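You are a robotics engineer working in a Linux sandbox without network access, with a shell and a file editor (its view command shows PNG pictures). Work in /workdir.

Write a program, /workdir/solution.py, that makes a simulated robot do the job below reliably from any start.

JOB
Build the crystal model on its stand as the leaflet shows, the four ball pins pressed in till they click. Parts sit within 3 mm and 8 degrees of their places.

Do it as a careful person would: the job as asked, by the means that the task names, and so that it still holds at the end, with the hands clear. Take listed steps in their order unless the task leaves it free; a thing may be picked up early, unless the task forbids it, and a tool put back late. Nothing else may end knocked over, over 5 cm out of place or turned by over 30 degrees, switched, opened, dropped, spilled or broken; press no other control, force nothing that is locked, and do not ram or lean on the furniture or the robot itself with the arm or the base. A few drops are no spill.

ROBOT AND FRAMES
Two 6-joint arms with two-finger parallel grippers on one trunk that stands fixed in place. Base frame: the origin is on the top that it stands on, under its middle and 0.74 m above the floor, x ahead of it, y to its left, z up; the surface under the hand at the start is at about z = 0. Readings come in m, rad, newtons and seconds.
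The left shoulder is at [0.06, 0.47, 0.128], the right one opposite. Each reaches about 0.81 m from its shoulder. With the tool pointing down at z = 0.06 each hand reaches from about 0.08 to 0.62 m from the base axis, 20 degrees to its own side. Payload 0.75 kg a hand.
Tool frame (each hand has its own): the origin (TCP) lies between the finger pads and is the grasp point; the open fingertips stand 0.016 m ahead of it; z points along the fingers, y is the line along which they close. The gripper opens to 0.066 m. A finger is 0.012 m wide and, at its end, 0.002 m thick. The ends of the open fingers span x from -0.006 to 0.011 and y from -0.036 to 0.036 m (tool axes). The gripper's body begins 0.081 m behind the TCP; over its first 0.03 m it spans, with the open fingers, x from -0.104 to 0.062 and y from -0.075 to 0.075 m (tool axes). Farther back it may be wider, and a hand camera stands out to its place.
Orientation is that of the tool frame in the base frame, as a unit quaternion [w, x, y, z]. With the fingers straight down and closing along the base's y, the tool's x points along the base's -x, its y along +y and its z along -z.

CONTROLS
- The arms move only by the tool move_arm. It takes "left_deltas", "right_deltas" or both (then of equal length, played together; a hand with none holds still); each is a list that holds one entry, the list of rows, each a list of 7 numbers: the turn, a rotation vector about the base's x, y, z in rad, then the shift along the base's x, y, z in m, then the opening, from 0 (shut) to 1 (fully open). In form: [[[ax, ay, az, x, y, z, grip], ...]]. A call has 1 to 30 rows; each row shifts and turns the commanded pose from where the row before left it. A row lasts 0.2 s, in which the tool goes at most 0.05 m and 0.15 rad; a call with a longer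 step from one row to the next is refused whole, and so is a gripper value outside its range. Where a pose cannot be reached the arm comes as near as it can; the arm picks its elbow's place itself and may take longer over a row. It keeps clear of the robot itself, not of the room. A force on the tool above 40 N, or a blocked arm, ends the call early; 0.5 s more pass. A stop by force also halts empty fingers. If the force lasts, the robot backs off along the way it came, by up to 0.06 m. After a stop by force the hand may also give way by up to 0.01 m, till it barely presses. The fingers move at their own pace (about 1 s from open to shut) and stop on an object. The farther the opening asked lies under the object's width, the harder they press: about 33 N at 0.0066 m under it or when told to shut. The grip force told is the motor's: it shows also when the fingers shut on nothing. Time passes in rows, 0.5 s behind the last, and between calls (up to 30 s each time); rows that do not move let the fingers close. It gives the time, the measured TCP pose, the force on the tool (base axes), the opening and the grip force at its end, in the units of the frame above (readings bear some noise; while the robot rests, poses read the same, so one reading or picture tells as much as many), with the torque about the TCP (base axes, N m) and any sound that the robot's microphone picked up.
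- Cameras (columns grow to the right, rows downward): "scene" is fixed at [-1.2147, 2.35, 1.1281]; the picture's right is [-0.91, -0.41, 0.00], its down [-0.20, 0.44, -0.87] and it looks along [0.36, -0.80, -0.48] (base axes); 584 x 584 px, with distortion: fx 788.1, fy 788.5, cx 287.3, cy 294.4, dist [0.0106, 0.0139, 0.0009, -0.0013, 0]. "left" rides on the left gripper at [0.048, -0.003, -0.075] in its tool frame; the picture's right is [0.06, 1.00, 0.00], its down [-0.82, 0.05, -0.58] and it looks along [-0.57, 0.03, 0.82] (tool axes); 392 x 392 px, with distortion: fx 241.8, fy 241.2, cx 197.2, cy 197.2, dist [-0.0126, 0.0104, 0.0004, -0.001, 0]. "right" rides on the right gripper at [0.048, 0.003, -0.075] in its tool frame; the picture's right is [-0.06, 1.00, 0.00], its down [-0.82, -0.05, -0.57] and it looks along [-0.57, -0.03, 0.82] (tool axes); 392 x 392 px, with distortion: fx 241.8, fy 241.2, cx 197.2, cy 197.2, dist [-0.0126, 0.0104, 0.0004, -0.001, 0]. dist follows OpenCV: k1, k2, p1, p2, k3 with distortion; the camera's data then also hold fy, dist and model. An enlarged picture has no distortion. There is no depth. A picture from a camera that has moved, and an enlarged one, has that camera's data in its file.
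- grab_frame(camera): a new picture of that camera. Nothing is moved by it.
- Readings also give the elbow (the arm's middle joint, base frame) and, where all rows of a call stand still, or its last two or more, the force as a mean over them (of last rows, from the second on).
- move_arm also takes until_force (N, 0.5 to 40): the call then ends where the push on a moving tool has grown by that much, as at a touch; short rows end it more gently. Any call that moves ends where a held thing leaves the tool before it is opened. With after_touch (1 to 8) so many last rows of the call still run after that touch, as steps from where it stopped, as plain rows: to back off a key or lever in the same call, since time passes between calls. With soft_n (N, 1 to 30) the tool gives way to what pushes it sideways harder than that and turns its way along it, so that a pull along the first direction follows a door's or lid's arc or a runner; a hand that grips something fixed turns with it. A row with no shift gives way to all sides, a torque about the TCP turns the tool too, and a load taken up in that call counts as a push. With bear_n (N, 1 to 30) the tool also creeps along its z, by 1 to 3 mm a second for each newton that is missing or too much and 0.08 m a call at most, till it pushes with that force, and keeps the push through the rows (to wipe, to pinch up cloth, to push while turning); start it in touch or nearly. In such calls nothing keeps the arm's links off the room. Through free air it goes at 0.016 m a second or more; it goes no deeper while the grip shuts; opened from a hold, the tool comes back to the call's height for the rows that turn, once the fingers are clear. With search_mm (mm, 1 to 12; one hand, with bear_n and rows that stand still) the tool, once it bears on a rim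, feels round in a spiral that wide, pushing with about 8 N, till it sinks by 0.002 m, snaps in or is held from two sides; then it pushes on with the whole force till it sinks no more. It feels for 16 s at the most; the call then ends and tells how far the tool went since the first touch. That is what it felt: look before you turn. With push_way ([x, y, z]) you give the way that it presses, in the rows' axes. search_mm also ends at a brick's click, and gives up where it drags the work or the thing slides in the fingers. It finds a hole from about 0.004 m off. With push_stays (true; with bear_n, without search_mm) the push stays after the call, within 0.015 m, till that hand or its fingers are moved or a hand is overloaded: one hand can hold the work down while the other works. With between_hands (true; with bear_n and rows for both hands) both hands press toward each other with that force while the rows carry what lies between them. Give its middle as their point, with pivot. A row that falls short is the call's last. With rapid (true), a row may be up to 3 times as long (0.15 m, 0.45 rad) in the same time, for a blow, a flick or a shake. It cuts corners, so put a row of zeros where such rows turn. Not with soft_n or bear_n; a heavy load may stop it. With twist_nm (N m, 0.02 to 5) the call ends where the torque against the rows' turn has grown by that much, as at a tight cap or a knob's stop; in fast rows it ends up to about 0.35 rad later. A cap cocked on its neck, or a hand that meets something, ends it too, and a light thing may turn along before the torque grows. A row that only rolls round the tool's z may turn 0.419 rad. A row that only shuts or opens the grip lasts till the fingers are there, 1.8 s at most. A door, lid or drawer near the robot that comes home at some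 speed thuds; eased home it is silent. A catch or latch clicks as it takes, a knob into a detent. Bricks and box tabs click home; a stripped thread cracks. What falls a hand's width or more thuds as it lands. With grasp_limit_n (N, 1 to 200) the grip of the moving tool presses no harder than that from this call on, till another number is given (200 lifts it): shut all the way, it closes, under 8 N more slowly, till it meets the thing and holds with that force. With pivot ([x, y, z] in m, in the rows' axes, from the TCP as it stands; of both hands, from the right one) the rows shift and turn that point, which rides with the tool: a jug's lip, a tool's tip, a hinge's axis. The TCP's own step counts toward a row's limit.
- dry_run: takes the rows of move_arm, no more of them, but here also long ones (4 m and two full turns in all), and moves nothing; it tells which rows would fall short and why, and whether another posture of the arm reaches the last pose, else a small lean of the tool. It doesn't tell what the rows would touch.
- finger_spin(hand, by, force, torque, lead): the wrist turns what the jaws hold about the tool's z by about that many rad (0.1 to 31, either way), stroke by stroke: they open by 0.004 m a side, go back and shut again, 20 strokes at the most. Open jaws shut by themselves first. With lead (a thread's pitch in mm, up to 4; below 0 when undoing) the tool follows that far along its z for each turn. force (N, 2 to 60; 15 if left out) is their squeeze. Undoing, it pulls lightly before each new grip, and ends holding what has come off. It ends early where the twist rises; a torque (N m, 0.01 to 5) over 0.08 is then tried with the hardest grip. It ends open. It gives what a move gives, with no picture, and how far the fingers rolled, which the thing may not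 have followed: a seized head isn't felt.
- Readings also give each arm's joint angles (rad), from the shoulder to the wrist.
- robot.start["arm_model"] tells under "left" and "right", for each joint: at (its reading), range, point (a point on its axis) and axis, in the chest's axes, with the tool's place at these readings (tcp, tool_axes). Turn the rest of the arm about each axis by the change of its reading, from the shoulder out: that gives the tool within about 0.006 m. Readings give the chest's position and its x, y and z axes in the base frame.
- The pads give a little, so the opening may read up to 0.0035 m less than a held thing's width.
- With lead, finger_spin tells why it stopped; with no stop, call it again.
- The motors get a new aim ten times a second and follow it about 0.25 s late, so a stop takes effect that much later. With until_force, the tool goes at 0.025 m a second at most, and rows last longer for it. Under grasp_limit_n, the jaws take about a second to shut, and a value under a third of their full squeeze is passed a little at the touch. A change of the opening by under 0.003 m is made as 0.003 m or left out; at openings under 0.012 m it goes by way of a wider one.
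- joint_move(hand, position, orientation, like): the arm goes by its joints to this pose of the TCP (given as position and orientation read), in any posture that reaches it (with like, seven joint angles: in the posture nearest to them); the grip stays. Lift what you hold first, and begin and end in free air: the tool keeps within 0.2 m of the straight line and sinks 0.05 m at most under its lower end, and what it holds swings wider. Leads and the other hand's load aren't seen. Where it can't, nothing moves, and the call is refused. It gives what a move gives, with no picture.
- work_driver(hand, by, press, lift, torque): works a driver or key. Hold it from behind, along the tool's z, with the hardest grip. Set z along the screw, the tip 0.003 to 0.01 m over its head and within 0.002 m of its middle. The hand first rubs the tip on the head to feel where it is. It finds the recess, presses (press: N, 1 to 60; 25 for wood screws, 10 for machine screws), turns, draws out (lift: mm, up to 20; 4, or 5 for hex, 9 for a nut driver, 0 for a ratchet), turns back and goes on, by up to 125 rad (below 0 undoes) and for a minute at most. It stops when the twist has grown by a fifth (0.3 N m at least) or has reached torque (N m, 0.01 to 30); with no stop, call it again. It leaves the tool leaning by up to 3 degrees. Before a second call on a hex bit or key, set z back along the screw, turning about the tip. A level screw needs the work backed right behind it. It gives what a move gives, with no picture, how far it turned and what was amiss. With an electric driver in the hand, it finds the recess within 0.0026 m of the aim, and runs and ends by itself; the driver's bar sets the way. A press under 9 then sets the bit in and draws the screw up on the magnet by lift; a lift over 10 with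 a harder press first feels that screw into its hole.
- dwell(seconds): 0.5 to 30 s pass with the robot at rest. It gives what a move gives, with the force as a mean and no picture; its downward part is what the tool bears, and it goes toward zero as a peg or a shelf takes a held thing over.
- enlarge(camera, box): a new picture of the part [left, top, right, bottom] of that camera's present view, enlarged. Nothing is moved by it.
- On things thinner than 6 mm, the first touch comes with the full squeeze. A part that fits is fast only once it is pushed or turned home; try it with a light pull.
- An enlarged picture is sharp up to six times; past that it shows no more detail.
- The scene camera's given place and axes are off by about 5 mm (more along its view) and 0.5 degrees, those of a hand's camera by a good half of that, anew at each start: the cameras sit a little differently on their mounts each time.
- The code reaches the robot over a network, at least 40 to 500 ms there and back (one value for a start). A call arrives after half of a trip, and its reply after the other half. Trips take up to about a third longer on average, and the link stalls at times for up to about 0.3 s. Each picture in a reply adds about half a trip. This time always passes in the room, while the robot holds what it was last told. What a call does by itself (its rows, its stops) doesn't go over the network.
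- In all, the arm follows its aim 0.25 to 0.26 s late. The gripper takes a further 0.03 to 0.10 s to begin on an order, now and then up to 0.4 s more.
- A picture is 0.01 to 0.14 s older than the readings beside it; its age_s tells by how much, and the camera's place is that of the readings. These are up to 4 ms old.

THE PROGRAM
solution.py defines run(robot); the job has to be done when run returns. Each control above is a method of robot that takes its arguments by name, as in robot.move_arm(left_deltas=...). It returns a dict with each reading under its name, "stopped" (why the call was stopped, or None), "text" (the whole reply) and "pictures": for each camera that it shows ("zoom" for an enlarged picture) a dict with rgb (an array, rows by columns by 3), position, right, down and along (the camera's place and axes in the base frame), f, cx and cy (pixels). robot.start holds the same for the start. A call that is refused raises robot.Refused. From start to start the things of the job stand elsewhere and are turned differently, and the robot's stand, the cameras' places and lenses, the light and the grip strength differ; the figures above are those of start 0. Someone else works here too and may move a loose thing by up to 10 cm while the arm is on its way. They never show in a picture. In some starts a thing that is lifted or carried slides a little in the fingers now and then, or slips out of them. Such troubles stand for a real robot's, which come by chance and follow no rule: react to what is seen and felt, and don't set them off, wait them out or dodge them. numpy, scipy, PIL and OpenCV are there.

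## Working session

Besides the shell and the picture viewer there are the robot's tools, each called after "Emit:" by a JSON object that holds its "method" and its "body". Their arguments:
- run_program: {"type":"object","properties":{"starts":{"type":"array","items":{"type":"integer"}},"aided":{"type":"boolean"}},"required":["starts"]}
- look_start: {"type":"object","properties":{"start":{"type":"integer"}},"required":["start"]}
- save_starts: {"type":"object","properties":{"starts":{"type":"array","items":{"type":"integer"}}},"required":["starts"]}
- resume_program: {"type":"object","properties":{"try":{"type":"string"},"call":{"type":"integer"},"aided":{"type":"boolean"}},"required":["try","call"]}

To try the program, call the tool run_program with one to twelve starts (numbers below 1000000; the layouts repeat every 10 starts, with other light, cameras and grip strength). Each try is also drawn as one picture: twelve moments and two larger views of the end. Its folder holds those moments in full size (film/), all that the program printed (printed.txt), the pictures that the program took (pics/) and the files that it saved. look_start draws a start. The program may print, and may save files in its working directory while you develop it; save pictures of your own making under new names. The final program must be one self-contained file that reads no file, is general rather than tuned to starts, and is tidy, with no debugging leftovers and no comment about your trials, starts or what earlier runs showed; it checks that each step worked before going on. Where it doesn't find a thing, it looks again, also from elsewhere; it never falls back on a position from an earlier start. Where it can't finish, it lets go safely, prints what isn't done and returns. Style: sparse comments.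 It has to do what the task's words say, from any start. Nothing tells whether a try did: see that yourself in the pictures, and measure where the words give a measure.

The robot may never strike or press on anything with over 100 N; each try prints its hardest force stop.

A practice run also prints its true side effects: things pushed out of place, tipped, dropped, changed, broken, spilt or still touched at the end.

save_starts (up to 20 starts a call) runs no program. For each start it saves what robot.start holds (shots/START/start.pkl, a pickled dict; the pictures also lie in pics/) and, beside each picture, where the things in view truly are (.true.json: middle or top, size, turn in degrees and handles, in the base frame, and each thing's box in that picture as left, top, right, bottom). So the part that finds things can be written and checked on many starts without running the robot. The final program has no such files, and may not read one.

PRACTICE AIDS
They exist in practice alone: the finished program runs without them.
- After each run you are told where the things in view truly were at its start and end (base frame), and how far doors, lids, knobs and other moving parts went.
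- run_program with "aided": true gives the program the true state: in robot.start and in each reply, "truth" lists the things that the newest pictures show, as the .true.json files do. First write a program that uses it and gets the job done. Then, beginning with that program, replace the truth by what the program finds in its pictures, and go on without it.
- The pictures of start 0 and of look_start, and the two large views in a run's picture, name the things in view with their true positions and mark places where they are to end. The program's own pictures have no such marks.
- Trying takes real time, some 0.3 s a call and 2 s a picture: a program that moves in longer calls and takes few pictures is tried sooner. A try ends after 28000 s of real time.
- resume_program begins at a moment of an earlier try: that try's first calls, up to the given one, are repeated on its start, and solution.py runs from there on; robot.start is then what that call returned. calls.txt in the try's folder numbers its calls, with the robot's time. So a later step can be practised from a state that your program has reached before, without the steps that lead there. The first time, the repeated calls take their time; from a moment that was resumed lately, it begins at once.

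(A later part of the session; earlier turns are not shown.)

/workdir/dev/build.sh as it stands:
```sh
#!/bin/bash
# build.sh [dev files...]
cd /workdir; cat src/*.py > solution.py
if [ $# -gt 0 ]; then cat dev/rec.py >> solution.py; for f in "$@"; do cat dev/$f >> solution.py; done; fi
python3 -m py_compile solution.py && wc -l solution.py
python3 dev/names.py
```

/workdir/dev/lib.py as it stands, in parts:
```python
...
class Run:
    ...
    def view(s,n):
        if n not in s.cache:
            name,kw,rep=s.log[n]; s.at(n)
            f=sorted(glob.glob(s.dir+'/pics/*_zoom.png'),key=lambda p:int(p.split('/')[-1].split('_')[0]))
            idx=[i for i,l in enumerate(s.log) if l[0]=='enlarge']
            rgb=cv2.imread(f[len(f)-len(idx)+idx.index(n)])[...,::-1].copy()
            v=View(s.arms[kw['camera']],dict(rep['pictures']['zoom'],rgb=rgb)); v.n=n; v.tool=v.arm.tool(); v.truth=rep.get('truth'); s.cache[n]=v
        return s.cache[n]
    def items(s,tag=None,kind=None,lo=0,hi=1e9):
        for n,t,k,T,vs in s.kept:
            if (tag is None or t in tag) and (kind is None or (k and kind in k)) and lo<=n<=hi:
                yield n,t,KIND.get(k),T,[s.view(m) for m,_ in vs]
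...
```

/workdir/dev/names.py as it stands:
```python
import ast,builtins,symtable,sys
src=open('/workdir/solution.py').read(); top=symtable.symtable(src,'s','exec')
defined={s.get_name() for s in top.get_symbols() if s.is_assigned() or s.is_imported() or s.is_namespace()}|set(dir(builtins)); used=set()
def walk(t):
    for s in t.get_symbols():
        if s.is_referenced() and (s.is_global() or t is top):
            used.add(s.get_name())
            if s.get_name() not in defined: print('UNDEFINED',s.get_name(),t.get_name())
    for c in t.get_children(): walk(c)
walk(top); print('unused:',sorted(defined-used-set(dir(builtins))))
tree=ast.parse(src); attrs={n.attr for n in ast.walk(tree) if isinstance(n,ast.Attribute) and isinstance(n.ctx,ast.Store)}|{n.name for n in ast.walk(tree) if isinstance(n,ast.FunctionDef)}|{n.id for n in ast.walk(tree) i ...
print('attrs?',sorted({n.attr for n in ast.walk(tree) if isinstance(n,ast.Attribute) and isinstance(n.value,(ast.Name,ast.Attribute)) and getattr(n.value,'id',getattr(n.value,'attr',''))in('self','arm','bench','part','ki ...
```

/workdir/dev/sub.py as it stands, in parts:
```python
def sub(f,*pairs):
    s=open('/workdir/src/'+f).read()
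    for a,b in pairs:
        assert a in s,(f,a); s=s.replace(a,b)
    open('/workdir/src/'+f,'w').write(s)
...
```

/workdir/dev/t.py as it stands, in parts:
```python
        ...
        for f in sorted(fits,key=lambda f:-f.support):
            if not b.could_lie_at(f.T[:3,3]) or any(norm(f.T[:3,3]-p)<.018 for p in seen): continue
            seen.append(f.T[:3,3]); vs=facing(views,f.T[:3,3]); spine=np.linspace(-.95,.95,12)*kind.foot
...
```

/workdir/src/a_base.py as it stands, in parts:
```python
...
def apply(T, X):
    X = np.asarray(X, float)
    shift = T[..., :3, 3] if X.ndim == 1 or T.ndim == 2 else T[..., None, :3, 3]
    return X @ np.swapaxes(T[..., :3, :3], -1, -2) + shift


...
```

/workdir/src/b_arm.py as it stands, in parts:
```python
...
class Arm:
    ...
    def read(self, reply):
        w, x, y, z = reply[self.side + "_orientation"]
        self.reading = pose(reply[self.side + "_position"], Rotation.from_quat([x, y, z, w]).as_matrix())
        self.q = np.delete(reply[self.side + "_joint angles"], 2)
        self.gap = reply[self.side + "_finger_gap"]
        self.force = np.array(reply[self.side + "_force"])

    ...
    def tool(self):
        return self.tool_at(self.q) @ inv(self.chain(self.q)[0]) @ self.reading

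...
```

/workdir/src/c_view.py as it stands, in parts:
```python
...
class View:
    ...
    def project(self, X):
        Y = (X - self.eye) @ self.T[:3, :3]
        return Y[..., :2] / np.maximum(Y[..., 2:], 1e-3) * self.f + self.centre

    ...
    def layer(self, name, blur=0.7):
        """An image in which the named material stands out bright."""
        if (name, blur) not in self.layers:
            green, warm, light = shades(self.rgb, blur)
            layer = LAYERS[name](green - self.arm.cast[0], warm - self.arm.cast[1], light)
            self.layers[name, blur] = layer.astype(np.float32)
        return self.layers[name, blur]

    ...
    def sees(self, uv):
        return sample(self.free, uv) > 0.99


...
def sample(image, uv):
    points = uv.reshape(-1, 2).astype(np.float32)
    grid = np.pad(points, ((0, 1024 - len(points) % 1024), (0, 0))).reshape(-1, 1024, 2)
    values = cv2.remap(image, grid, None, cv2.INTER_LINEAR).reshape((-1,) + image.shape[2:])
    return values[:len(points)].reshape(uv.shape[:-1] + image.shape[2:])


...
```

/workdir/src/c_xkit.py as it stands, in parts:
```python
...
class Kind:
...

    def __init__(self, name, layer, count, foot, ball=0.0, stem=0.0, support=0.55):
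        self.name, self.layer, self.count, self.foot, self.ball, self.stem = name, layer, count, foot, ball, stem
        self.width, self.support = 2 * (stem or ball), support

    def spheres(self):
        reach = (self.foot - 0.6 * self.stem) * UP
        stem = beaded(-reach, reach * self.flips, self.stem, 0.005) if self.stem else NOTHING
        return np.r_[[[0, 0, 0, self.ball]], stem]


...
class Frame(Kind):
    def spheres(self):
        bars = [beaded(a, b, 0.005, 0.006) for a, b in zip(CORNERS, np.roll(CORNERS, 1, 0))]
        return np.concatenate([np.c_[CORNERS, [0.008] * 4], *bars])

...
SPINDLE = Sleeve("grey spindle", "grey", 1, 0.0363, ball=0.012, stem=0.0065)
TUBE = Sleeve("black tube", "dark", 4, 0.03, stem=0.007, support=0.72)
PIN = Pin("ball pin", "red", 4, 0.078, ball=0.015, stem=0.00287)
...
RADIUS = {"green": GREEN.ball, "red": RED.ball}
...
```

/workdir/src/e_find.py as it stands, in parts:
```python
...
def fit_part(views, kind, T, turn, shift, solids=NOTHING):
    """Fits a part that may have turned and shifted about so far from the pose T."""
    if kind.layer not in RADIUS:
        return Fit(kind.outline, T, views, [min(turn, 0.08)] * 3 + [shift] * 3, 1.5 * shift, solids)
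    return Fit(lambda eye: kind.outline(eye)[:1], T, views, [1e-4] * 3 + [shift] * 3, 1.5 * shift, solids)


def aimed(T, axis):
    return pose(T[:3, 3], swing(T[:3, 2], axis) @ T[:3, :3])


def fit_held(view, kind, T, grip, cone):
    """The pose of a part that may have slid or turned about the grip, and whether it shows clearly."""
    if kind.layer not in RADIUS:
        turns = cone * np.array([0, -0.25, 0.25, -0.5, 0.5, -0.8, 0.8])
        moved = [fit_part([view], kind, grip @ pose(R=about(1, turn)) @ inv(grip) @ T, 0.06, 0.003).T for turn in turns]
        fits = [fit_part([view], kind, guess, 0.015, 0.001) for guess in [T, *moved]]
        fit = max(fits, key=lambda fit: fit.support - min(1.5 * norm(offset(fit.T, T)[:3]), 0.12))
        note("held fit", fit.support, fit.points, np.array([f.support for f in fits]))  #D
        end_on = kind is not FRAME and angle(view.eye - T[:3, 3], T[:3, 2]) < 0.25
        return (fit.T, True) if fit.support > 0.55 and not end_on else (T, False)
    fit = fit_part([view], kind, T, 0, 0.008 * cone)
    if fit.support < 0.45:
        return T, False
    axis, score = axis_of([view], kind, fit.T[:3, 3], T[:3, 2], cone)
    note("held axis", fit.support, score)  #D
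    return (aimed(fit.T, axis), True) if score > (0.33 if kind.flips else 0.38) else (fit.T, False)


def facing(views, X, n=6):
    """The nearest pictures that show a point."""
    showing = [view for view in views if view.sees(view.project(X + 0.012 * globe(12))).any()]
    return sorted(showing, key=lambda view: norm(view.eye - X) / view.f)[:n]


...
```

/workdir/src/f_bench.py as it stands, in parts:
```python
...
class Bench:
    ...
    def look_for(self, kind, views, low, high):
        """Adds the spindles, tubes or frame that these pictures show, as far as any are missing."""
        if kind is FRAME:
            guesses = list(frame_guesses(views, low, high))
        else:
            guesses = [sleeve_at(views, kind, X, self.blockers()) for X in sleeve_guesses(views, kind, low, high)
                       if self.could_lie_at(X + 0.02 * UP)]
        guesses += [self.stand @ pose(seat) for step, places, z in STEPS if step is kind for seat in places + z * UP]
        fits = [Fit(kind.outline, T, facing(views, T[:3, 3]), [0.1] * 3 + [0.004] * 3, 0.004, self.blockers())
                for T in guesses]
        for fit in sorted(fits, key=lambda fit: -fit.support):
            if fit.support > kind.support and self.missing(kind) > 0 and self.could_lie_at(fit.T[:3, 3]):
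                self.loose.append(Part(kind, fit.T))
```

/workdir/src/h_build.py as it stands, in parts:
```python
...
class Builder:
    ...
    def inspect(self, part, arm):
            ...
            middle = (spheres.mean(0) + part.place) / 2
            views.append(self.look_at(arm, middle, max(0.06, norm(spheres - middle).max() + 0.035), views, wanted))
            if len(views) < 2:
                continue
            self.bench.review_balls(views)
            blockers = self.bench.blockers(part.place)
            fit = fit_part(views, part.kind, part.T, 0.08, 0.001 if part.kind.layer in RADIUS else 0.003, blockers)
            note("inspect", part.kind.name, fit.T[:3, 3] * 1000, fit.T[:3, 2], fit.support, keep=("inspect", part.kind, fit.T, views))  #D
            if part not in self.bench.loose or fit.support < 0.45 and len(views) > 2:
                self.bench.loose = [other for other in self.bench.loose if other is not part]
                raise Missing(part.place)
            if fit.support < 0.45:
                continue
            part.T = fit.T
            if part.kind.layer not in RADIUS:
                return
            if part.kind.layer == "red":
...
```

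```bash
cd /workdir/dev && sed -i 's/if not b.could_lie_at(f.T\[:3,3\]) or/if f.support<.1 or not facing(views,f.T[:3,3]) or not b.could_lie_at(f.T[:3,3]) or/' t.py && python3 t.py 2>&1 | grep -v -i warn
```

```text
40 l g ^0.74/0.38/0.04 0.27/0.12/0.28 | 40 l b 0.65/0.81/0.30 0.56/0.79/0.30 | 40 r g 0.42/0.16/0.13 | 40 r b ^0.90/0.82/0.13 ^0.88/0.82/0.10 ^0.83/0.82/0.12 ^0.81/0.82/0.13 0.79/0.82/0.18 0.78/0.82/0.18 | 15s
41 l g ^0.69/0.33/0.03 0.39/0.02/0.10 | 41 l b 0.62/0.80/0.30 0.56/0.75/0.30 | 41 r g 0.32/0.42/0.07 | 41 r b ^0.89/0.82/0.10 ^0.85/0.81/0.09 ^0.85/0.82/0.10 ^0.85/0.82/0.12 0.76/0.82/0.19 0.71/0.82/0.20 | 16s
44 l g ^0.72/0.49/0.03 0.32/0.04/0.28 | 44 l b 0.57/0.82/0.30 0.55/0.82/0.30 | 44 r g 0.35/0.39/0.07 | 44 r b ^0.91/0.82/0.11 ^0.91/0.82/0.12 ^0.89/0.82/0.13 ^0.88/0.82/0.13 0.58/0.82/0.19 0.55/0.82/0.19 | 15s
47 l g ^0.85/0.24/0.06 0.40/0.06/0.10 | 47 l b 0.61/0.70/0.30 0.58/0.77/0.30 | 47 r g 0.35/0.37/0.06 | 47 r b ^0.88/0.82/0.14 ^0.87/0.82/0.11 ^0.86/0.82/0.14 ^0.86/0.82/0.13 0.74/0.69/0.19 0.65/0.69/0.19 | 16s
48 l g ^0.77/0.27/0.03 0.34/0.05/0.30 | 48 l b 0.62/0.81/0.30 0.55/0.81/0.30 | 48 r g 0.36/0.22/0.07 | 48 r b ^0.92/0.82/0.11 ^0.89/0.82/0.13 ^0.88/0.82/0.12 ^0.88/0.82/0.12 0.82/0.82/0.19 0.81/0.82/0.19 | 16s
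50 l g ^0.81/0.40/0.03 0.28/0.01/0.14 | 50 l b 0.57/0.75/0.30 0.54/0.69/0.30 | 50 r g 0.35/0.21/0.11 | 50 r b ^0.83/0.82/0.12 0.81/0.82/0.19 ^0.81/0.82/0.12 ^0.80/0.82/0.14 ^0.79/0.82/0.12 0.77/0.82/0.19 | 16s
51 l g ^0.70/0.35/0.02 0.29/0.11/0.26 | 51 l b 0.60/0.82/0.30 0.55/0.70/0.30 | 51 r g 0.37/0.36/0.06 | 51 r b ^0.89/0.82/0.12 ^0.87/0.82/0.12 ^0.86/0.81/0.11 ^0.86/0.82/0.12 0.75/0.81/0.17 0.70/0.82/0.18 | 17s
53 l g ^0.82/0.27/0.04 0.33/0.13/0.06 | 53 l b 0.59/0.81/0.30 0.52/0.71/0.30 | 53 r g 0.35/0.46/0.07 | 53 r b ^0.90/0.82/0.12 ^0.89/0.82/0.13 ^0.87/0.82/0.12 ^0.86/0.82/0.11 0.80/0.82/0.18 0.80/0.82/0.19 | 16s
58 l g ^0.70/0.25/0.04 0.39/0.02/0.08 | 58 l b 0.66/0.82/0.30 0.64/0.82/0.30 | 58 r g 0.37/0.34/0.05 | 58 r b ^0.85/0.82/0.11 ^0.83/0.82/0.14 ^0.82/0.82/0.13 ^0.79/0.82/0.14 0.76/0.82/0.15 0.58/0.72/0.20 | 18s
```

```bash
cd /workdir/dev && cat > e.py <<'E'
from sub import *
sub('e_find.py',('''def aimed(T, axis):''','''def credit(fit, views, kind):
    """A fit's support, lessened where a black, grey or white part would look coloured, as shadows do."""
    X = apply(fit.T, kind.spheres()[:, :3])
    tints = [-tint for view in views for tint in sample(view.layer("grey"), view.project(X))[view.sees(view.project(X))]]
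    return fit.support - 2.5 * max(np.median(tints) - 0.1, 0) if tints and kind.layer not in RADIUS else fit.support


def aimed(T, axis):'''))
sub('f_bench.py',('''        for fit in sorted(fits, key=lambda fit: -fit.support):
            if fit.support > kind.support and''','''        for fit in fits:
            fit.support = credit(fit, facing(views, fit.T[:3, 3]), kind)
        for fit in sorted(fits, key=lambda fit: -fit.support):
            if fit.support > 0.55 and'''))
sub('c_xkit.py',(", support=0.72",""),(", support=0.55):","):"),("self.width, self.support = 2 * (stem or ball), support","self.width = 2 * (stem or ball)"))
sub('h_build.py',('''            if part not in self.bench.loose or fit.support < 0.45 and len(views) > 2:''','''            found = credit(fit, views, part.kind) > 0.45
            if part not in self.bench.loose or not found and len(views) > 2:'''),('''            if fit.support < 0.45:
                continue
            part.T''','''            if not found:
                continue
            part.T'''))
E
python3 e.py; cat > t.py <<'E'
from lib import *
for s in (50,53):
    r=Run(f'013_start{s}')
    print([(n,round(credit(fit_part(vs,k,T,.08,.003),vs,k),2)) for n,t,k,T,vs in r.items(['inspect'],'tube')][:16])
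E
python3 t.py | sed 's/np.float..//g'; cd ..; dev/build.sh x_none.py
```

```text
[(503, 0.68), (550, 0.84), (590, (0.7)), (621, (0.5)), (658, (0.14)), (662, (0.11)), (666, (0.14)), (670, (0.13)), (674, (0.11)), (678, (0.1)), (682, (0.11)), (684, (0.05)), (694, (0.19)), (698, (0.09)), (702, (0.31)), (706, (0.12))]
[(566, (0.9)), (601, (0.85)), (629, (0.83)), (657, (0.83)), (684, (0.83)), (733, 0.89)]
2045 solution.py
unused: ['run']
attrs? ['sum']
```

```bash
cd /workdir && sed -i 's/found = credit(fit, views, part.kind) > 0.45/found = credit(fit, views, part.kind) > 0.42/' src/h_build.py && dev/build.sh x_none.py
```

```text
2045 solution.py
unused: ['run']
attrs? ['sum']
```

Emit:
{"method": "run_program", "body": {"starts": [61,62,64,65,66,67]}}

```text
start 61: the program ran to its end; ended at 1236 s after 680 calls; force stops 0; side effects: none; picture: runs/015_start61/film.png
truly, at the start (base frame, m): crystal model stand middle [0.294, -0.039, 0.075], turned -172.0 degrees; green bead middle [0.253, 0.255, 0.025], turned 5.0 degrees; green bead middle [0.321, 0.427, 0.016], turned 127.0 degrees; green bead middle [0.097, 0.351, 0.016], turned -171.0 degrees; green bead middle [0.349, 0.168, 0.025], turned 155.0 degrees; red bead middle [0.097, 0.125, 0.014], turned -130.0 degrees; green bead middle [0.488, 0.041, 0.017], turned -15.0 degrees; green bead middle [0.24, 0.068, 0.017], turned -9.0 degrees; green bead middle [0.409, 0.117, 0.025], turned 26.0 degrees; red bead middle [0.341, 0.337, 0.023], turned -49.0 degrees; grey spindle bead middle [0.394, 0.36, 0.045], turned 31.0 degrees; black spacer tube middle [0.248, -0.257, 0.039], turned -91.0 degrees; black spacer tube middle [0.308, -0.258, 0.039], turned -91.0 degrees; black spacer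 tube middle [0.368, -0.258, 0.039], turned -91.0 degrees; black spacer tube middle [0.428, -0.259, 0.039], turned -91.0 degrees; white square frame middle [0.391, -0.394, 0.021], turned -91.0 degrees
truly, at the end (base frame, m): crystal model stand middle [0.294, -0.039, 0.075], turned -172.0 degrees; green bead middle [0.253, 0.255, 0.025], turned 5.0 degrees; green bead middle [0.321, 0.427, 0.016], turned 127.0 degrees; green bead middle [0.097, 0.351, 0.016], turned -171.0 degrees; green bead middle [0.29, 0.209, 0.026], turned 158.0 degrees; red bead middle [0.294, -0.039, 0.04], turned -48.0 degrees; green bead middle [0.35, -0.081, 0.04], turned 179.0 degrees; green bead middle [0.251, -0.095, 0.04], turned 126.0 degrees; green bead middle [0.237, 0.004, 0.04], turned 109.0 degrees; green bead middle [0.336, 0.017, 0.04], turned 108.0 degrees; red bead middle [0.341, 0.337, 0.023], turned -49.0 degrees; grey spindle bead middle [0.294, -0.039, 0.09], turned -69.0 degrees; black spacer tube middle [0.248, -0.257, 0.039], turned -91.0 degrees; black spacer tube middle [0.308, -0.258, 0.039], turned -91.0 degrees; black spacer tube middle [0.368, -0.258, 0.039], turned -91.0 degrees; black spacer tube middle [0.428, -0.259, 0.039], turned -91.0 degrees
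STOPPED the right arm's move ended early: out of reach
fitted 9 cpu 97 wall 1227 halts 23

start 62: the program ran to its end; ended at 2041 s after 964 calls; force stops 0; side effects: none; picture: runs/015_start62/film.png
truly, at the start (base frame, m): crystal model stand middle [0.288, 0.029, 0.075], turned 11.0 degrees; green bead middle [0.266, 0.452, 0.025], turned 13.0 degrees; green bead middle [0.182, 0.395, 0.016], turned 158.0 degrees; green bead middle [0.131, 0.301, 0.016], turned -158.0 degrees; green bead middle [0.272, 0.165, 0.016], turned 124.0 degrees; red bead middle [0.18, 0.241, 0.014], turned -47.0 degrees; green bead middle [0.359, 0.493, 0.016], turned 6.0 degrees; green bead middle [0.51, 0.331, 0.017], turned 92.0 degrees; green bead middle [0.423, 0.375, 0.025], turned -2.0 degrees; green bead middle [0.455, 0.218, 0.025], turned -18.0 degrees; red bead middle [0.455, 0.509, 0.015], turned -161.0 degrees; grey spindle bead middle [0.376, 0.302, 0.045], turned 86.0 degrees; black spacer tube middle [0.256, -0.152, 0.039], turned -94.0 degrees; black spacer tube middle [0.316, -0.156, 0.039], turned -94.0 degrees; black spacer tube middle [0.376, -0.16, 0.039], turned -94.0 degrees; black spacer tube middle [0.436, -0.163, 0.039], turned -94.0 degrees
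truly, at the end (base frame, m): crystal model stand middle [0.289, 0.029, 0.075], turned 11.0 degrees; green bead middle [0.249, -0.029, 0.14], turned 129.0 degrees; green bead middle [0.328, 0.088, 0.14], turned -115.0 degrees; green bead middle [0.249, -0.029, 0.04], turned 45.0 degrees; green bead middle [0.23, 0.068, 0.04], turned -3.0 degrees; green bead middle [0.347, -0.011, 0.14], turned -78.0 degrees; green bead middle [0.229, 0.069, 0.14], turned -69.0 degrees; green bead middle [0.347, -0.01, 0.04], turned -72.0 degrees; green bead middle [0.328, 0.088, 0.04], turned -142.0 degrees; red bead middle [0.288, 0.03, 0.14], turned -180.0 degrees; grey spindle bead middle [0.288, 0.029, 0.09], turned -19.0 degrees; black spacer tube middle [0.249, -0.03, 0.086], turned 22.0 degrees; black spacer tube middle [0.328, 0.088, 0.086], turned -164.0 degrees; black spacer tube middle [0.347, -0.011, 0.086], turned -38.0 degrees; black spacer tube middle [0.23, 0.069, 0.086], turned -21.0 degrees; white square frame middle [0.289, 0.029, 0.12], turned 101.0 degrees
fitted 20 cpu 125 wall 2201 halts 6

start 64: the program ran to its end; ended at 1225 s after 640 calls; force stops 0; side effects: none; picture: runs/015_start64/film.png
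truly, at the start (base frame, m): crystal model stand middle [0.355, 0.058, 0.075], turned 33.0 degrees; green bead middle [0.101, 0.23, 0.016], turned 64.0 degrees; green bead middle [0.277, 0.42, 0.025], turned 5.0 degrees; green bead middle [0.26, 0.247, 0.025], turned -90.0 degrees; green bead middle [0.489, 0.355, 0.025], turned 93.0 degrees; red bead middle [0.26, 0.309, 0.023], turned -90.0 degrees; green bead middle [0.442, 0.216, 0.025], turned -96.0 degrees; green bead middle [0.325, 0.247, 0.025], turned -90.0 degrees; green bead middle [0.476, 0.435, 0.025], turned 81.0 degrees; red bead middle [0.306, 0.479, 0.014], turned -4.0 degrees; grey spindle bead middle [0.366, 0.302, 0.045], turned -27.0 degrees; black spacer tube middle [0.255, -0.16, 0.039], turned -90.0 degrees; black spacer tube middle [0.315, -0.16, 0.039], turned -90.0 degrees; black spacer tube middle [0.375, -0.16, 0.039], turned -90.0 degrees; black spacer tube middle [0.435, -0.16, 0.039], turned -90.0 degrees; white square frame middle [0.402, -0.295, 0.021], turned -90.0 degrees
truly, at the end (base frame, m): crystal model stand middle [0.355, 0.058, 0.075], turned 33.0 degrees; green bead middle [0.34, -0.012, 0.04], turned 138.0 degrees; green bead middle [0.277, 0.42, 0.025], turned 5.0 degrees; green bead middle [0.26, 0.247, 0.025], turned -90.0 degrees; red bead middle [0.26, 0.309, 0.023], turned -90.0 degrees; green bead middle [0.286, 0.072, 0.04], turned -77.0 degrees; green bead middle [0.325, 0.247, 0.025], turned -90.0 degrees; green bead middle [0.476, 0.435, 0.025], turned 81.0 degrees; grey spindle bead middle [0.356, 0.058, 0.09], turned -124.0 degrees; black spacer tube middle [0.255, -0.16, 0.039], turned -90.0 degrees; black spacer tube middle [0.315, -0.16, 0.039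], turned -90.0 degrees; black spacer tube middle [0.375, -0.16, 0.039], turned -90.0 degrees; black spacer tube middle [0.435, -0.16, 0.039], turned -90.0 degrees; white square frame middle [0.402, -0.295, 0.021], turned -90.0 degrees; red ball pin middle [0.329, 0.1, 0.058], turned -161.0 degrees; red ball pin middle [0.313, 0.03, 0.058], turned -147.0 degrees
STOPPED the right arm's move ended early: out of reach
fitted 9 cpu 104 wall 1209 halts 35

start 65: the program ran to its end; ended at 4358 s after 2341 calls; force stops 1, the hardest at 61 N; side effects: none; picture: runs/015_start65/film.png
truly, at the start (base frame, m): crystal model stand middle [0.325, 0.05, 0.075], turned 150.0 degrees; green bead middle [0.195, 0.259, 0.025], turned -66.0 degrees; green bead middle [0.088, 0.337, 0.016], turned 127.0 degrees; green bead middle [0.093, 0.241, 0.016], turned -162.0 degrees; green bead middle [0.402, 0.324, 0.025], turned -67.0 degrees; red bead middle [0.148, 0.364, 0.015], turned 137.0 degrees; green bead middle [0.229, 0.558, 0.017], turned -8.0 degrees; green bead middle [0.322, 0.456, 0.025], turned 8.0 degrees; green bead middle [0.34, 0.305, 0.026], turned -176.0 degrees; green bead middle [0.164, 0.201, 0.016], turned -96.0 degrees; red bead middle [0.337, 0.229, 0.023], turned -69.0 degrees; grey spindle bead middle [0.281, 0.256, 0.045], turned 61.0 degrees; black spacer tube middle [0.205, -0.16, 0.039], turned -90.0 degrees; black spacer tube middle [0.265, -0.16, 0.039], turned -90.0 degrees; black spacer tube middle [0.325, -0.16, 0.039], turned -90.0 degrees; black spacer tube middle [0.385, -0.16, 0.039], turned -90.0 degrees
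truly, at the end (base frame, m): crystal model stand middle [0.326, 0.05, 0.075], turned 150.0 degrees; green bead middle [0.258, 0.031, 0.04], turned 161.0 degrees; green bead middle [0.307, 0.119, 0.14], turned 36.0 degrees; green bead middle [0.344, -0.018, 0.04], turned 97.0 degrees; green bead middle [0.393, 0.069, 0.04], turned 27.0 degrees; red bead middle [0.325, 0.05, 0.14], turned -143.0 degrees; green bead middle [0.394, 0.068, 0.14], turned 94.0 degrees; green bead middle [0.257, 0.031, 0.14], turned 84.0 degrees; green bead middle [0.339, 0.305, 0.026], turned -176.0 degrees; green bead middle [0.307, 0.118, 0.04], turned 70.0 degrees; red bead middle [0.325, 0.05, 0.04], turned -134.0 degrees; grey spindle bead middle [0.325, 0.05, 0.09], turned -169.0 degrees; black spacer tube middle [0.307, 0.119, 0.086], turned 14.0 degrees; black spacer tube middle [0.258, 0.032, 0.086], turned 26.0 degrees; black spacer tube middle [0.344, -0.018, 0.086], turned 164.0 degrees; black spacer tube middle [0.393, 0.069, 0.086], turned -176.0 degrees
STOPPED the stand was not found
fitted 19 cpu 176 wall 3840 halts 24

start 66: the program ran to its end; ended at 1758 s after 808 calls; force stops 0; side effects: none; picture: runs/015_start66/film.png
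truly, at the start (base frame, m): crystal model stand middle [0.238, -0.094, 0.075], turned 36.0 degrees; green bead middle [0.116, 0.355, 0.016], turned -118.0 degrees; green bead middle [0.077, 0.243, 0.016], turned -131.0 degrees; green bead middle [0.16, 0.17, 0.017], turned 61.0 degrees; green bead middle [0.453, 0.252, 0.025], turned 150.0 degrees; red bead middle [0.239, 0.195, 0.023], turned 114.0 degrees; green bead middle [0.353, 0.123, 0.025], turned -75.0 degrees; green bead middle [0.55, 0.178, 0.017], turned -9.0 degrees; green bead middle [0.403, 0.379, 0.016], turned 0.0 degrees; green bead middle [0.491, 0.378, 0.016], turned 86.0 degrees; red bead middle [0.413, 0.106, 0.023], turned -139.0 degrees; grey spindle bead middle [0.464, 0.305, 0.045], turned -66.0 degrees; black spacer tube middle [0.255, -0.26, 0.039], turned -90.0 degrees; black spacer tube middle [0.315, -0.26, 0.039], turned -90.0 degrees; black spacer tube middle [0.375, -0.26, 0.039], turned -90.0 degrees; black spacer tube middle [0.435, -0.26, 0.039], turned -90.0 degrees
truly, at the end (base frame, m): crystal model stand middle [0.238, -0.094, 0.075], turned 36.0 degrees; green bead middle [0.116, 0.355, 0.016], turned -118.0 degrees; green bead middle [0.077, 0.243, 0.016], turned -131.0 degrees; green bead middle [0.168, -0.084, 0.04], turned -71.0 degrees; green bead middle [0.308, -0.104, 0.04], turned 128.0 degrees; red bead middle [0.238, -0.094, 0.04], turned -20.0 degrees; green bead middle [0.248, -0.025, 0.04], turned 142.0 degrees; green bead middle [0.227, -0.164, 0.04], turned 25.0 degrees; green bead middle [0.403, 0.379, 0.016], turned 0.0 degrees; green bead middle [0.491, 0.378, 0.016], turned 86.0 degrees; red bead middle [0.462, 0.16, 0.024], turned -142.0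 degrees; grey spindle bead middle [0.238, -0.094, 0.09], turned -164.0 degrees; black spacer tube middle [0.255, -0.26, 0.039], turned -90.0 degrees; black spacer tube middle [0.315, -0.26, 0.039], turned -90.0 degrees; black spacer tube middle [0.375, -0.26, 0.039], turned -90.0 degrees; black spacer tube middle [0.435, -0.26, 0.039], turned -90.0 degrees
STOPPED the right arm's move ended early: out of reach
fitted 7 cpu 115 wall 1683 halts 11

start 67: the program ran to its end; ended at 1434 s after 780 calls; force stops 0; side effects: none; picture: runs/015_start67/film.png
truly, at the start (base frame, m): crystal model stand middle [0.237, 0.072, 0.075], turned 113.0 degrees; green bead middle [0.093, 0.25, 0.016], turned 131.0 degrees; green bead middle [0.204, 0.497, 0.016], turned 143.0 degrees; green bead middle [0.287, 0.418, 0.025], turned -7.0 degrees; red bead middle [0.044, 0.34, 0.014], turned -174.0 degrees; green bead middle [0.301, 0.226, 0.025], turned 178.0 degrees; green bead middle [0.457, 0.229, 0.025], turned -45.0 degrees; green bead middle [0.384, 0.5, 0.016], turned -16.0 degrees; green bead middle [0.38, 0.247, 0.025], turned -102.0 degrees; red bead middle [0.324, 0.339, 0.023], turned -22.0 degrees; grey spindle bead middle [0.471, 0.396, 0.045], turned 25.0 degrees; black spacer tube middle [0.255, -0.16, 0.039], turned -90.0 degrees; black spacer tube middle [0.315, -0.16, 0.039], turned -90.0 degrees; black spacer tube middle [0.375, -0.16, 0.039], turned -90.0 degrees; black spacer tube middle [0.435, -0.16, 0.039], turned -90.0 degrees; white square frame middle [0.4, -0.295, 0.021], turned -90.0 degrees
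truly, at the end (base frame, m): crystal model stand middle [0.238, 0.072, 0.075], turned 112.0 degrees; green bead middle [0.211, 0.007, 0.14], turned -102.0 degrees; green bead middle [0.172, 0.099, 0.14], turned -76.0 degrees; green bead middle [0.21, 0.006, 0.04], turned 8.0 degrees; green bead middle [0.265, 0.137, 0.14], turned -135.0 degrees; red bead middle [0.238, 0.071, 0.14], turned -15.0 degrees; green bead middle [0.265, 0.136, 0.04], turned -58.0 degrees; green bead middle [0.303, 0.044, 0.04], turned 123.0 degrees; green bead middle [0.304, 0.044, 0.14], turned -51.0 degrees; green bead middle [0.173, 0.098, 0.04], turned 55.0 degrees; red bead middle [0.238, 0.071, 0.04], turned 111.0 degrees; grey spindle bead middle [0.238, 0.072, 0.09], turned 92.0 degrees; black spacer tube middle [0.211, 0.007, 0.086], turned 50.0 degrees; black spacer tube middle [0.303, 0.044, 0.086], turned -170.0 degrees; black spacer tube middle [0.173, 0.099, 0.086], turned 49.0 degrees; black spacer tube middle [0.265, 0.137, 0.086], turned 8.0 degrees
fitted 20 cpu 101 wall 1696 halts 4
```

```bash
cd /workdir; for s in 61 62 64 65 66 67; do echo "== $s"; grep HALT runs/015_start$s/notes.txt | awk '{n=$1; $1="";$2=""; c[$0]=c[$0]" "n} END{for(k in c) print k":"substr(c[k],1,70)}'; grep CALL runs/015_start$s/notes.txt | grep -v snap | head -3 | cut -c1-330; done
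```

```text
== 61
  the stand was not where it had been: 341
  the green bead is no longer where it was: 247
  the grey spindle did not go on: 135
  the right arm's move ended early: out of reach: 320 433 441 455 469 483 497 511 525 539 553 567 581 595 609 623 637 6
320 CALL ["right hand out of reach, approached as far as the arm can: row 4 (row 4: the arm would meet the robot's body; short by 0.006 m and 0.0 rad)"]
433 CALL ["right hand out of reach, approached as far as the arm can: row 4 (row 4: the arm would meet the robot's body; short by 0.006 m and 0.0 rad)"]
441 CALL ["right hand out of reach, approached as far as the arm can: row 4 (row 4: the arm would meet the robot's body; short by 0.004 m and 0.0 rad)"]
== 62
  the white frame did not go on: 785
  the stand was not where it had been: 718 893
  a part has gone from its place: 457 616 629
== 64
  the right arm's move ended early: out of reach: 415 421 427 435 441 447 455 461 467 473 479 485 491 497 505 513 519 5
415 CALL ["right hand out of reach, approached as far as the arm can: row 3 (row 3: the arm would meet the robot's body; short by 0.011 m and 0.0 rad)"]
421 CALL ["right hand out of reach, approached as far as the arm can: row 12 (row 12: the arm would meet the robot's body; short by 0.004 m and 0.0 rad)"]
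427 CALL ["right hand out of reach, approached as far as the arm can: row 13 (row 13: the arm would meet the robot's body; short by 0.003 m and 0.0 rad)"]
== 65
  the left arm's move ended early: out of reach: 641
  there is no clear way: 240 485
  the right arm's move ended early: stopped in row 1 (right hand): the force on the tool passed its limit at 61 N (the readings are from after the stop); the commanded pose is now the measured one: 304
  the stand was not where it had been: 262 450
  the stand was not found: 791 955 1108 1184 1473 1548 1627 1638 1722 1732 1953 2032 2043 2119 2
  a part has gone from its place: 338 938
304 CALL ['stops so far: 1, the hardest at 61 N', 'stopped in row 1 (right hand): the force on the tool passed its limit at 61 N (the readings are from after the stop); the commanded pose is now the measured one']
305 CALL ['stops so far: 1, the hardest at 61 N']
306 CALL ['stops so far: 1, the hardest at 61 N']
== 66
  there is no clear way: 683 711
  the red bead is no longer where it was: 89
  a part has gone from its place: 441 671
  the right arm's move ended early: out of reach: 309 695 703 721
  the green bead did not go on: 219 285
309 CALL ["right hand out of reach, approached as far as the arm can: row 2 (row 2: the arm would meet the robot's body; short by 0.005 m and 0.0 rad)"]
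695 CALL ["right hand out of reach, approached as far as the arm can: row 1 (row 1: the arm would meet the robot's body; short by 0.003 m and 0.0 rad)"]
703 CALL ["right hand out of reach, approached as far as the arm can: row 4 (row 4: the arm would meet the robot's body; short by 0.005 m and 0.0 rad)"]
== 67
  there is no clear way: 289
  the green bead is no longer where it was: 670
  a part has gone from its place: 270 749
```

```bash
cd /workdir && cat > dev/nt.sh <<'E'
#!/bin/bash
# nt.sh RUN lo hi [exclude-regex]
awk -v a=$2 -v b=$3 '$1>=a && $1<=b' /workdir/runs/*$1/notes.txt | grep -v -E "${4:-XXXX}" | cut -c1-${W:-150}
E
chmod +x dev/nt.sh; cat > dev/calls.py <<'E'
import sys; sys.path.insert(0,'/workdir/dev')
from lib import *
r=Run(sys.argv[1])
for n in range(int(sys.argv[2]),int(sys.argv[3])+1):
    name,kw,rep=r.log[n]
    if name=='move_arm':
        k=list(kw)[0]; a=r.arms[k.split('_')[0]]; a.read(rep); d=np.array(kw[k][0]); print(n,k[0],len(d),np.round(d[:,3:6].sum(0)*1000).astype(int),np.round(a.tool()[:3,3]*1000,1),a.q,a.force,round(a.gap*1000,1))
E
dev/nt.sh 015_start65 228 340 "====|held axis|push"; python3 dev/calls.py 015_start65 296 308
```

```text
228 hold True [ 2.48 -10.21 0.44 0.27 -0.25 -0.13]
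230 hold True [16.37 2.61 2.88 -0.16 0.08 -0.14]
230 entered [[ -0.09 -0.18 -13.51]] [ 13. -20.4 4.7]
231 down 0.033 [ 2.79 2.03 1.95 -0.1 0.51 35.2 ] [ 2.4 -4.2 4.3]
234 seated 0.922 64 [ 0. 0. 0. 0.26 -0.05 0.33]
239 inspect ball pin [ 108.72 -156.42 15.11] [-0.81 0.58 -0.05] 0.966
239 shaft [-0.81 0.58 0.03] 0.277
239 plan right 5.23 4.03 lean 45.3 [-0.66 -0.39 -0.65] [3. 0. 9.] 0.048 [0.36 0.02 0.09] 0
240 HALT there is no clear way
244 inspect ball pin [ 121.73 -255.83 15.71] [-0.76 0.66 -0.01] 0.967
244 shaft [-0.75 0.66 -0. ] 0.338
244 plan right 2.26 0.725 lean 37.2 [-0.8 -0. -0.6] [ 3. -0. 7.] 0.048 [0.28 0.07 0.09] 0
247 last look 1 [ 0. -0. 0. -0.71 0.51 -0.43]
250 gripped 27.6 [ 2.74 -6.4 -3.87 0.32 0.48 0.76] [-1. 2.4 4.5]
252 hold True [-2.07 -1.75 2.75 -0.35 -0.08 0.3 ]
254 stand 0.99 105 {'brass': 53, 'wood': 31, 'light': 20} [-1.58 0.34 -1.17 0.18 -0.66 -0.16]
255 hold True [ 1.08 -0.51 -1.42 -0.13 -0.09 0.16]
258 hold False [0. 0. 0. 0. 0. 0.]
259 hold False [0. 0. 0. 0. 0. 0.]
260 hover stand 0.456 68 {'brass': 11, 'wood': 16, 'light': 4} [-0.07 0.13 -0.75 -0.65 -0.31 0.22]
262 stand 0.941 118 {'brass': 57, 'wood': 36, 'light': 18} [-1.65 -1.11 -0.18 0.49 0.11 -0.16]
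262 HALT the stand was not where it had been
263 hold True [ 0.46 5.71 -0.62 -0.14 0.42 0.32]
265 stand 0.975 119 {'brass': 62, 'wood': 36, 'light': 18} [-1.17 -1.06 -0.77 -0.14 -0.07 -0.22]
266 hold True [-0.46 0.13 0.61 0.21 -0.2 0.07]
268 hold False [0. 0. 0. 0. 0. 0.]
269 hold False [0. 0. 0. 0. 0. 0.]
270 hover stand 0.412 68 {'brass': 9, 'wood': 17, 'light': 2} [ 0.07 0.08 2. -0.45 -0.32 0.11]
272 hold False [0. 0. 0. 0. 0. 0.]
274 hold False [0. 0. 0. 0. 0. 0.]
274 entered [[ 0.34 -0.14 -4.54]] [-1. 0.2 6.3]
275 down 0 [ 3.24 -1.14 -0.68 0.02 -0.32 9.29] [-0.4 4.2 9.9]
280 pin top 1 [-0.03 0.11 9.39]
286 CALL ['heard: snap']
289 seated 1 55 [ 0. -0. 0. 0.45 1. 0.02]
293 inspect ball pin [ 226.55 -358.48 24.04] [ 0.06 -0.99 0.13] 0.907
293 shaft [ 0.06 -0.97 0.22] 0.232
293 bore [0.3 0.91 0.3 ] 0.208 0.596
295 inspect ball pin [ 226.73 -358.25 24.88] [ 0.06 -0.99 0.13] 0.813
295 shaft [ 0.06 -0.99 0.14] 0.383
295 plan right 7.73 7.26 lean 28.6 [-0.83 0.19 -0.53] [ 3. -0. 11.5] 0.048 [0.11 0. 0.01] 0
298 last look 0.966 [ 0. 0. -0. 1.08 -0.73 0.09]
304 CALL ['stops so far: 1, the hardest at 61 N', 'stopped in row 1 (right hand): the force on the tool passed its limit at 61 N (the readings are fro
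304 HALT the right arm's move ended early: stopped in row 1 (right hand): the force on the tool passed its limit at 61 N (the readings are from after 
305 CALL ['stops so far: 1, the hardest at 61 N']
306 CALL ['stops so far: 1, the hardest at 61 N']
308 CALL ['stops so far: 1, the hardest at 61 N']
310 CALL ['stops so far: 1, the hardest at 61 N']
311 red ball [ 0.26 -0.33 0.02] 0.19
311 stock {'green bead': 1}
312 CALL ['stops so far: 1, the hardest at 61 N']
314 CALL ['stops so far: 1, the hardest at 61 N']
315 inspect ball pin [ 256.95 -329.72 24.61] [ 0.36 -0.91 0.23] 0.771
315 shaft [ 0.36 -0.92 0.13] 0.515
315 plan right 2.92 1.53 lean 28.4 [-0.81 0. -0.59] [3. 0. 7.] 0.039 [0.36 0.02 0.09] 0
316 CALL ['stops so far: 1, the hardest at 61 N']
317 CALL ['stops so far: 1, the hardest at 61 N']
318 last look 1 [-0. 0. 0. 0.67 0.04 -0.52]
319 CALL ['stops so far: 1, the hardest at 61 N']
320 CALL ['stops so far: 1, the hardest at 61 N']
321 CALL ['stops so far: 1, the hardest at 61 N']
321 gripped 26.4 [-0.34 -0.33 -1.2 -0.6 0.31 -0.23] [ 1. -1. 5.7]
322 CALL ['stops so far: 1, the hardest at 61 N']
323 hold True [-87.83 22. 120.19 -0.85 0.44 -2.76]
324 CALL ['stops so far: 1, the hardest at 61 N']
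325 stand 0.923 117 {'brass': 41, 'wood': 39, 'light': 28} [-1.15 -0.12 -0.01 -0.21 0.04 -0.69]
326 hold True [ 0.4 -7.08 1.28 0.22 0.31 -0.19]
327 hold True [ 0.71 1.43 -1.38 0.03 0.01 -0.03]
328 CALL ['stops so far: 1, the hardest at 61 N']
329 CALL ['stops so far: 1, the hardest at 61 N']
330 hold True [ 3.12 -3.01 -3.64 0.27 -1.07 0.08]
331 CALL ['stops so far: 1, the hardest at 61 N']
332 CALL ['stops so far: 1, the hardest at 61 N']
332 put down [ 0.04 -0.1 0.05] [-8.46 -1.79 -3.99 0.45 -0.39 -0.57] [ -1.9 -10.8 2.5]
333 CALL ['stops so far: 1, the hardest at 61 N']
334 CALL ['stops so far: 1, the hardest at 61 N']
335 CALL ['stops so far: 1, the hardest at 61 N']
337 CALL ['stops so far: 1, the hardest at 61 N']
338 inspect ball pin [ 40. -105. 46.38] [0.1 0.81 0.57] 0
338 HALT a part has gone from its place
339 CALL ['stops so far: 1, the hardest at 61 N']
296 r 2 [0 0 0] [ 152.2 -436.   204.6] [-0.37 -0.99  2.4   0.36  1.71 -0.89] [ 2.4 -3.9  6.5] 48.1
297 r 27 [  88   55 -136] [ 241.2 -382.8   72.2] [ 0.04 -0.19  2.44  0.47  1.17  1.58] [ 1.8 -0.2  5. ] 48.1
299 r 8 [ -9  12 -28] [ 231.9 -371.3   43.1] [ 0.1  -0.13  2.51  0.51  1.04  1.57] [ 2.5 -0.2  5.4] 48.1
300 r 7 [ -2   5 -10] [ 230.7 -367.6   35.3] [ 0.11 -0.11  2.53  0.53  1.    1.55] [ 2.1 -6.4 15.9] 47.1
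301 r 2 [-1  1 -1] [ 230.7 -367.6   35.3] [ 0.11 -0.11  2.53  0.53  1.    1.55] [ 3.  -4.4 14.6] 47.1
302 r 2 [-1  1 -1] [ 230.9 -367.5   35. ] [ 0.11 -0.11  2.53  0.54  0.99  1.55] [-0.4 -8.6 19.3] 46.7
303 r 2 [-1  0 -1] [ 230.8 -367.4   35. ] [ 0.11 -0.11  2.53  0.54  0.99  1.55] [  1.  -10.6  21.7] 46.9
304 r 2 [0 0 0] [ 217.3 -363.3   40. ] [ 0.12 -0.11  2.53  0.54  1.06  1.58] [-17.   -7.2  29.1] 5.5
305 r 2 [0 0 0] [ 219.7 -363.2   41.4] [ 0.12 -0.13  2.53  0.54  1.05  1.57] [ 2.5  1.2 -1.4] 39.0
306 r 15 [ 85 -60 195] [ 304.  -421.8  224.4] [-0.07 -0.45  2.07  0.36  1.4   1.41] [ 1.1  1.3 -4.1] 65.9
308 r 13 [-170   24  -19] [ 138.1 -400.2  217.5] [ 0.12 -1.05  2.37  0.33  1.64  0.64] [5.2 0.  6.3] 65.9
```

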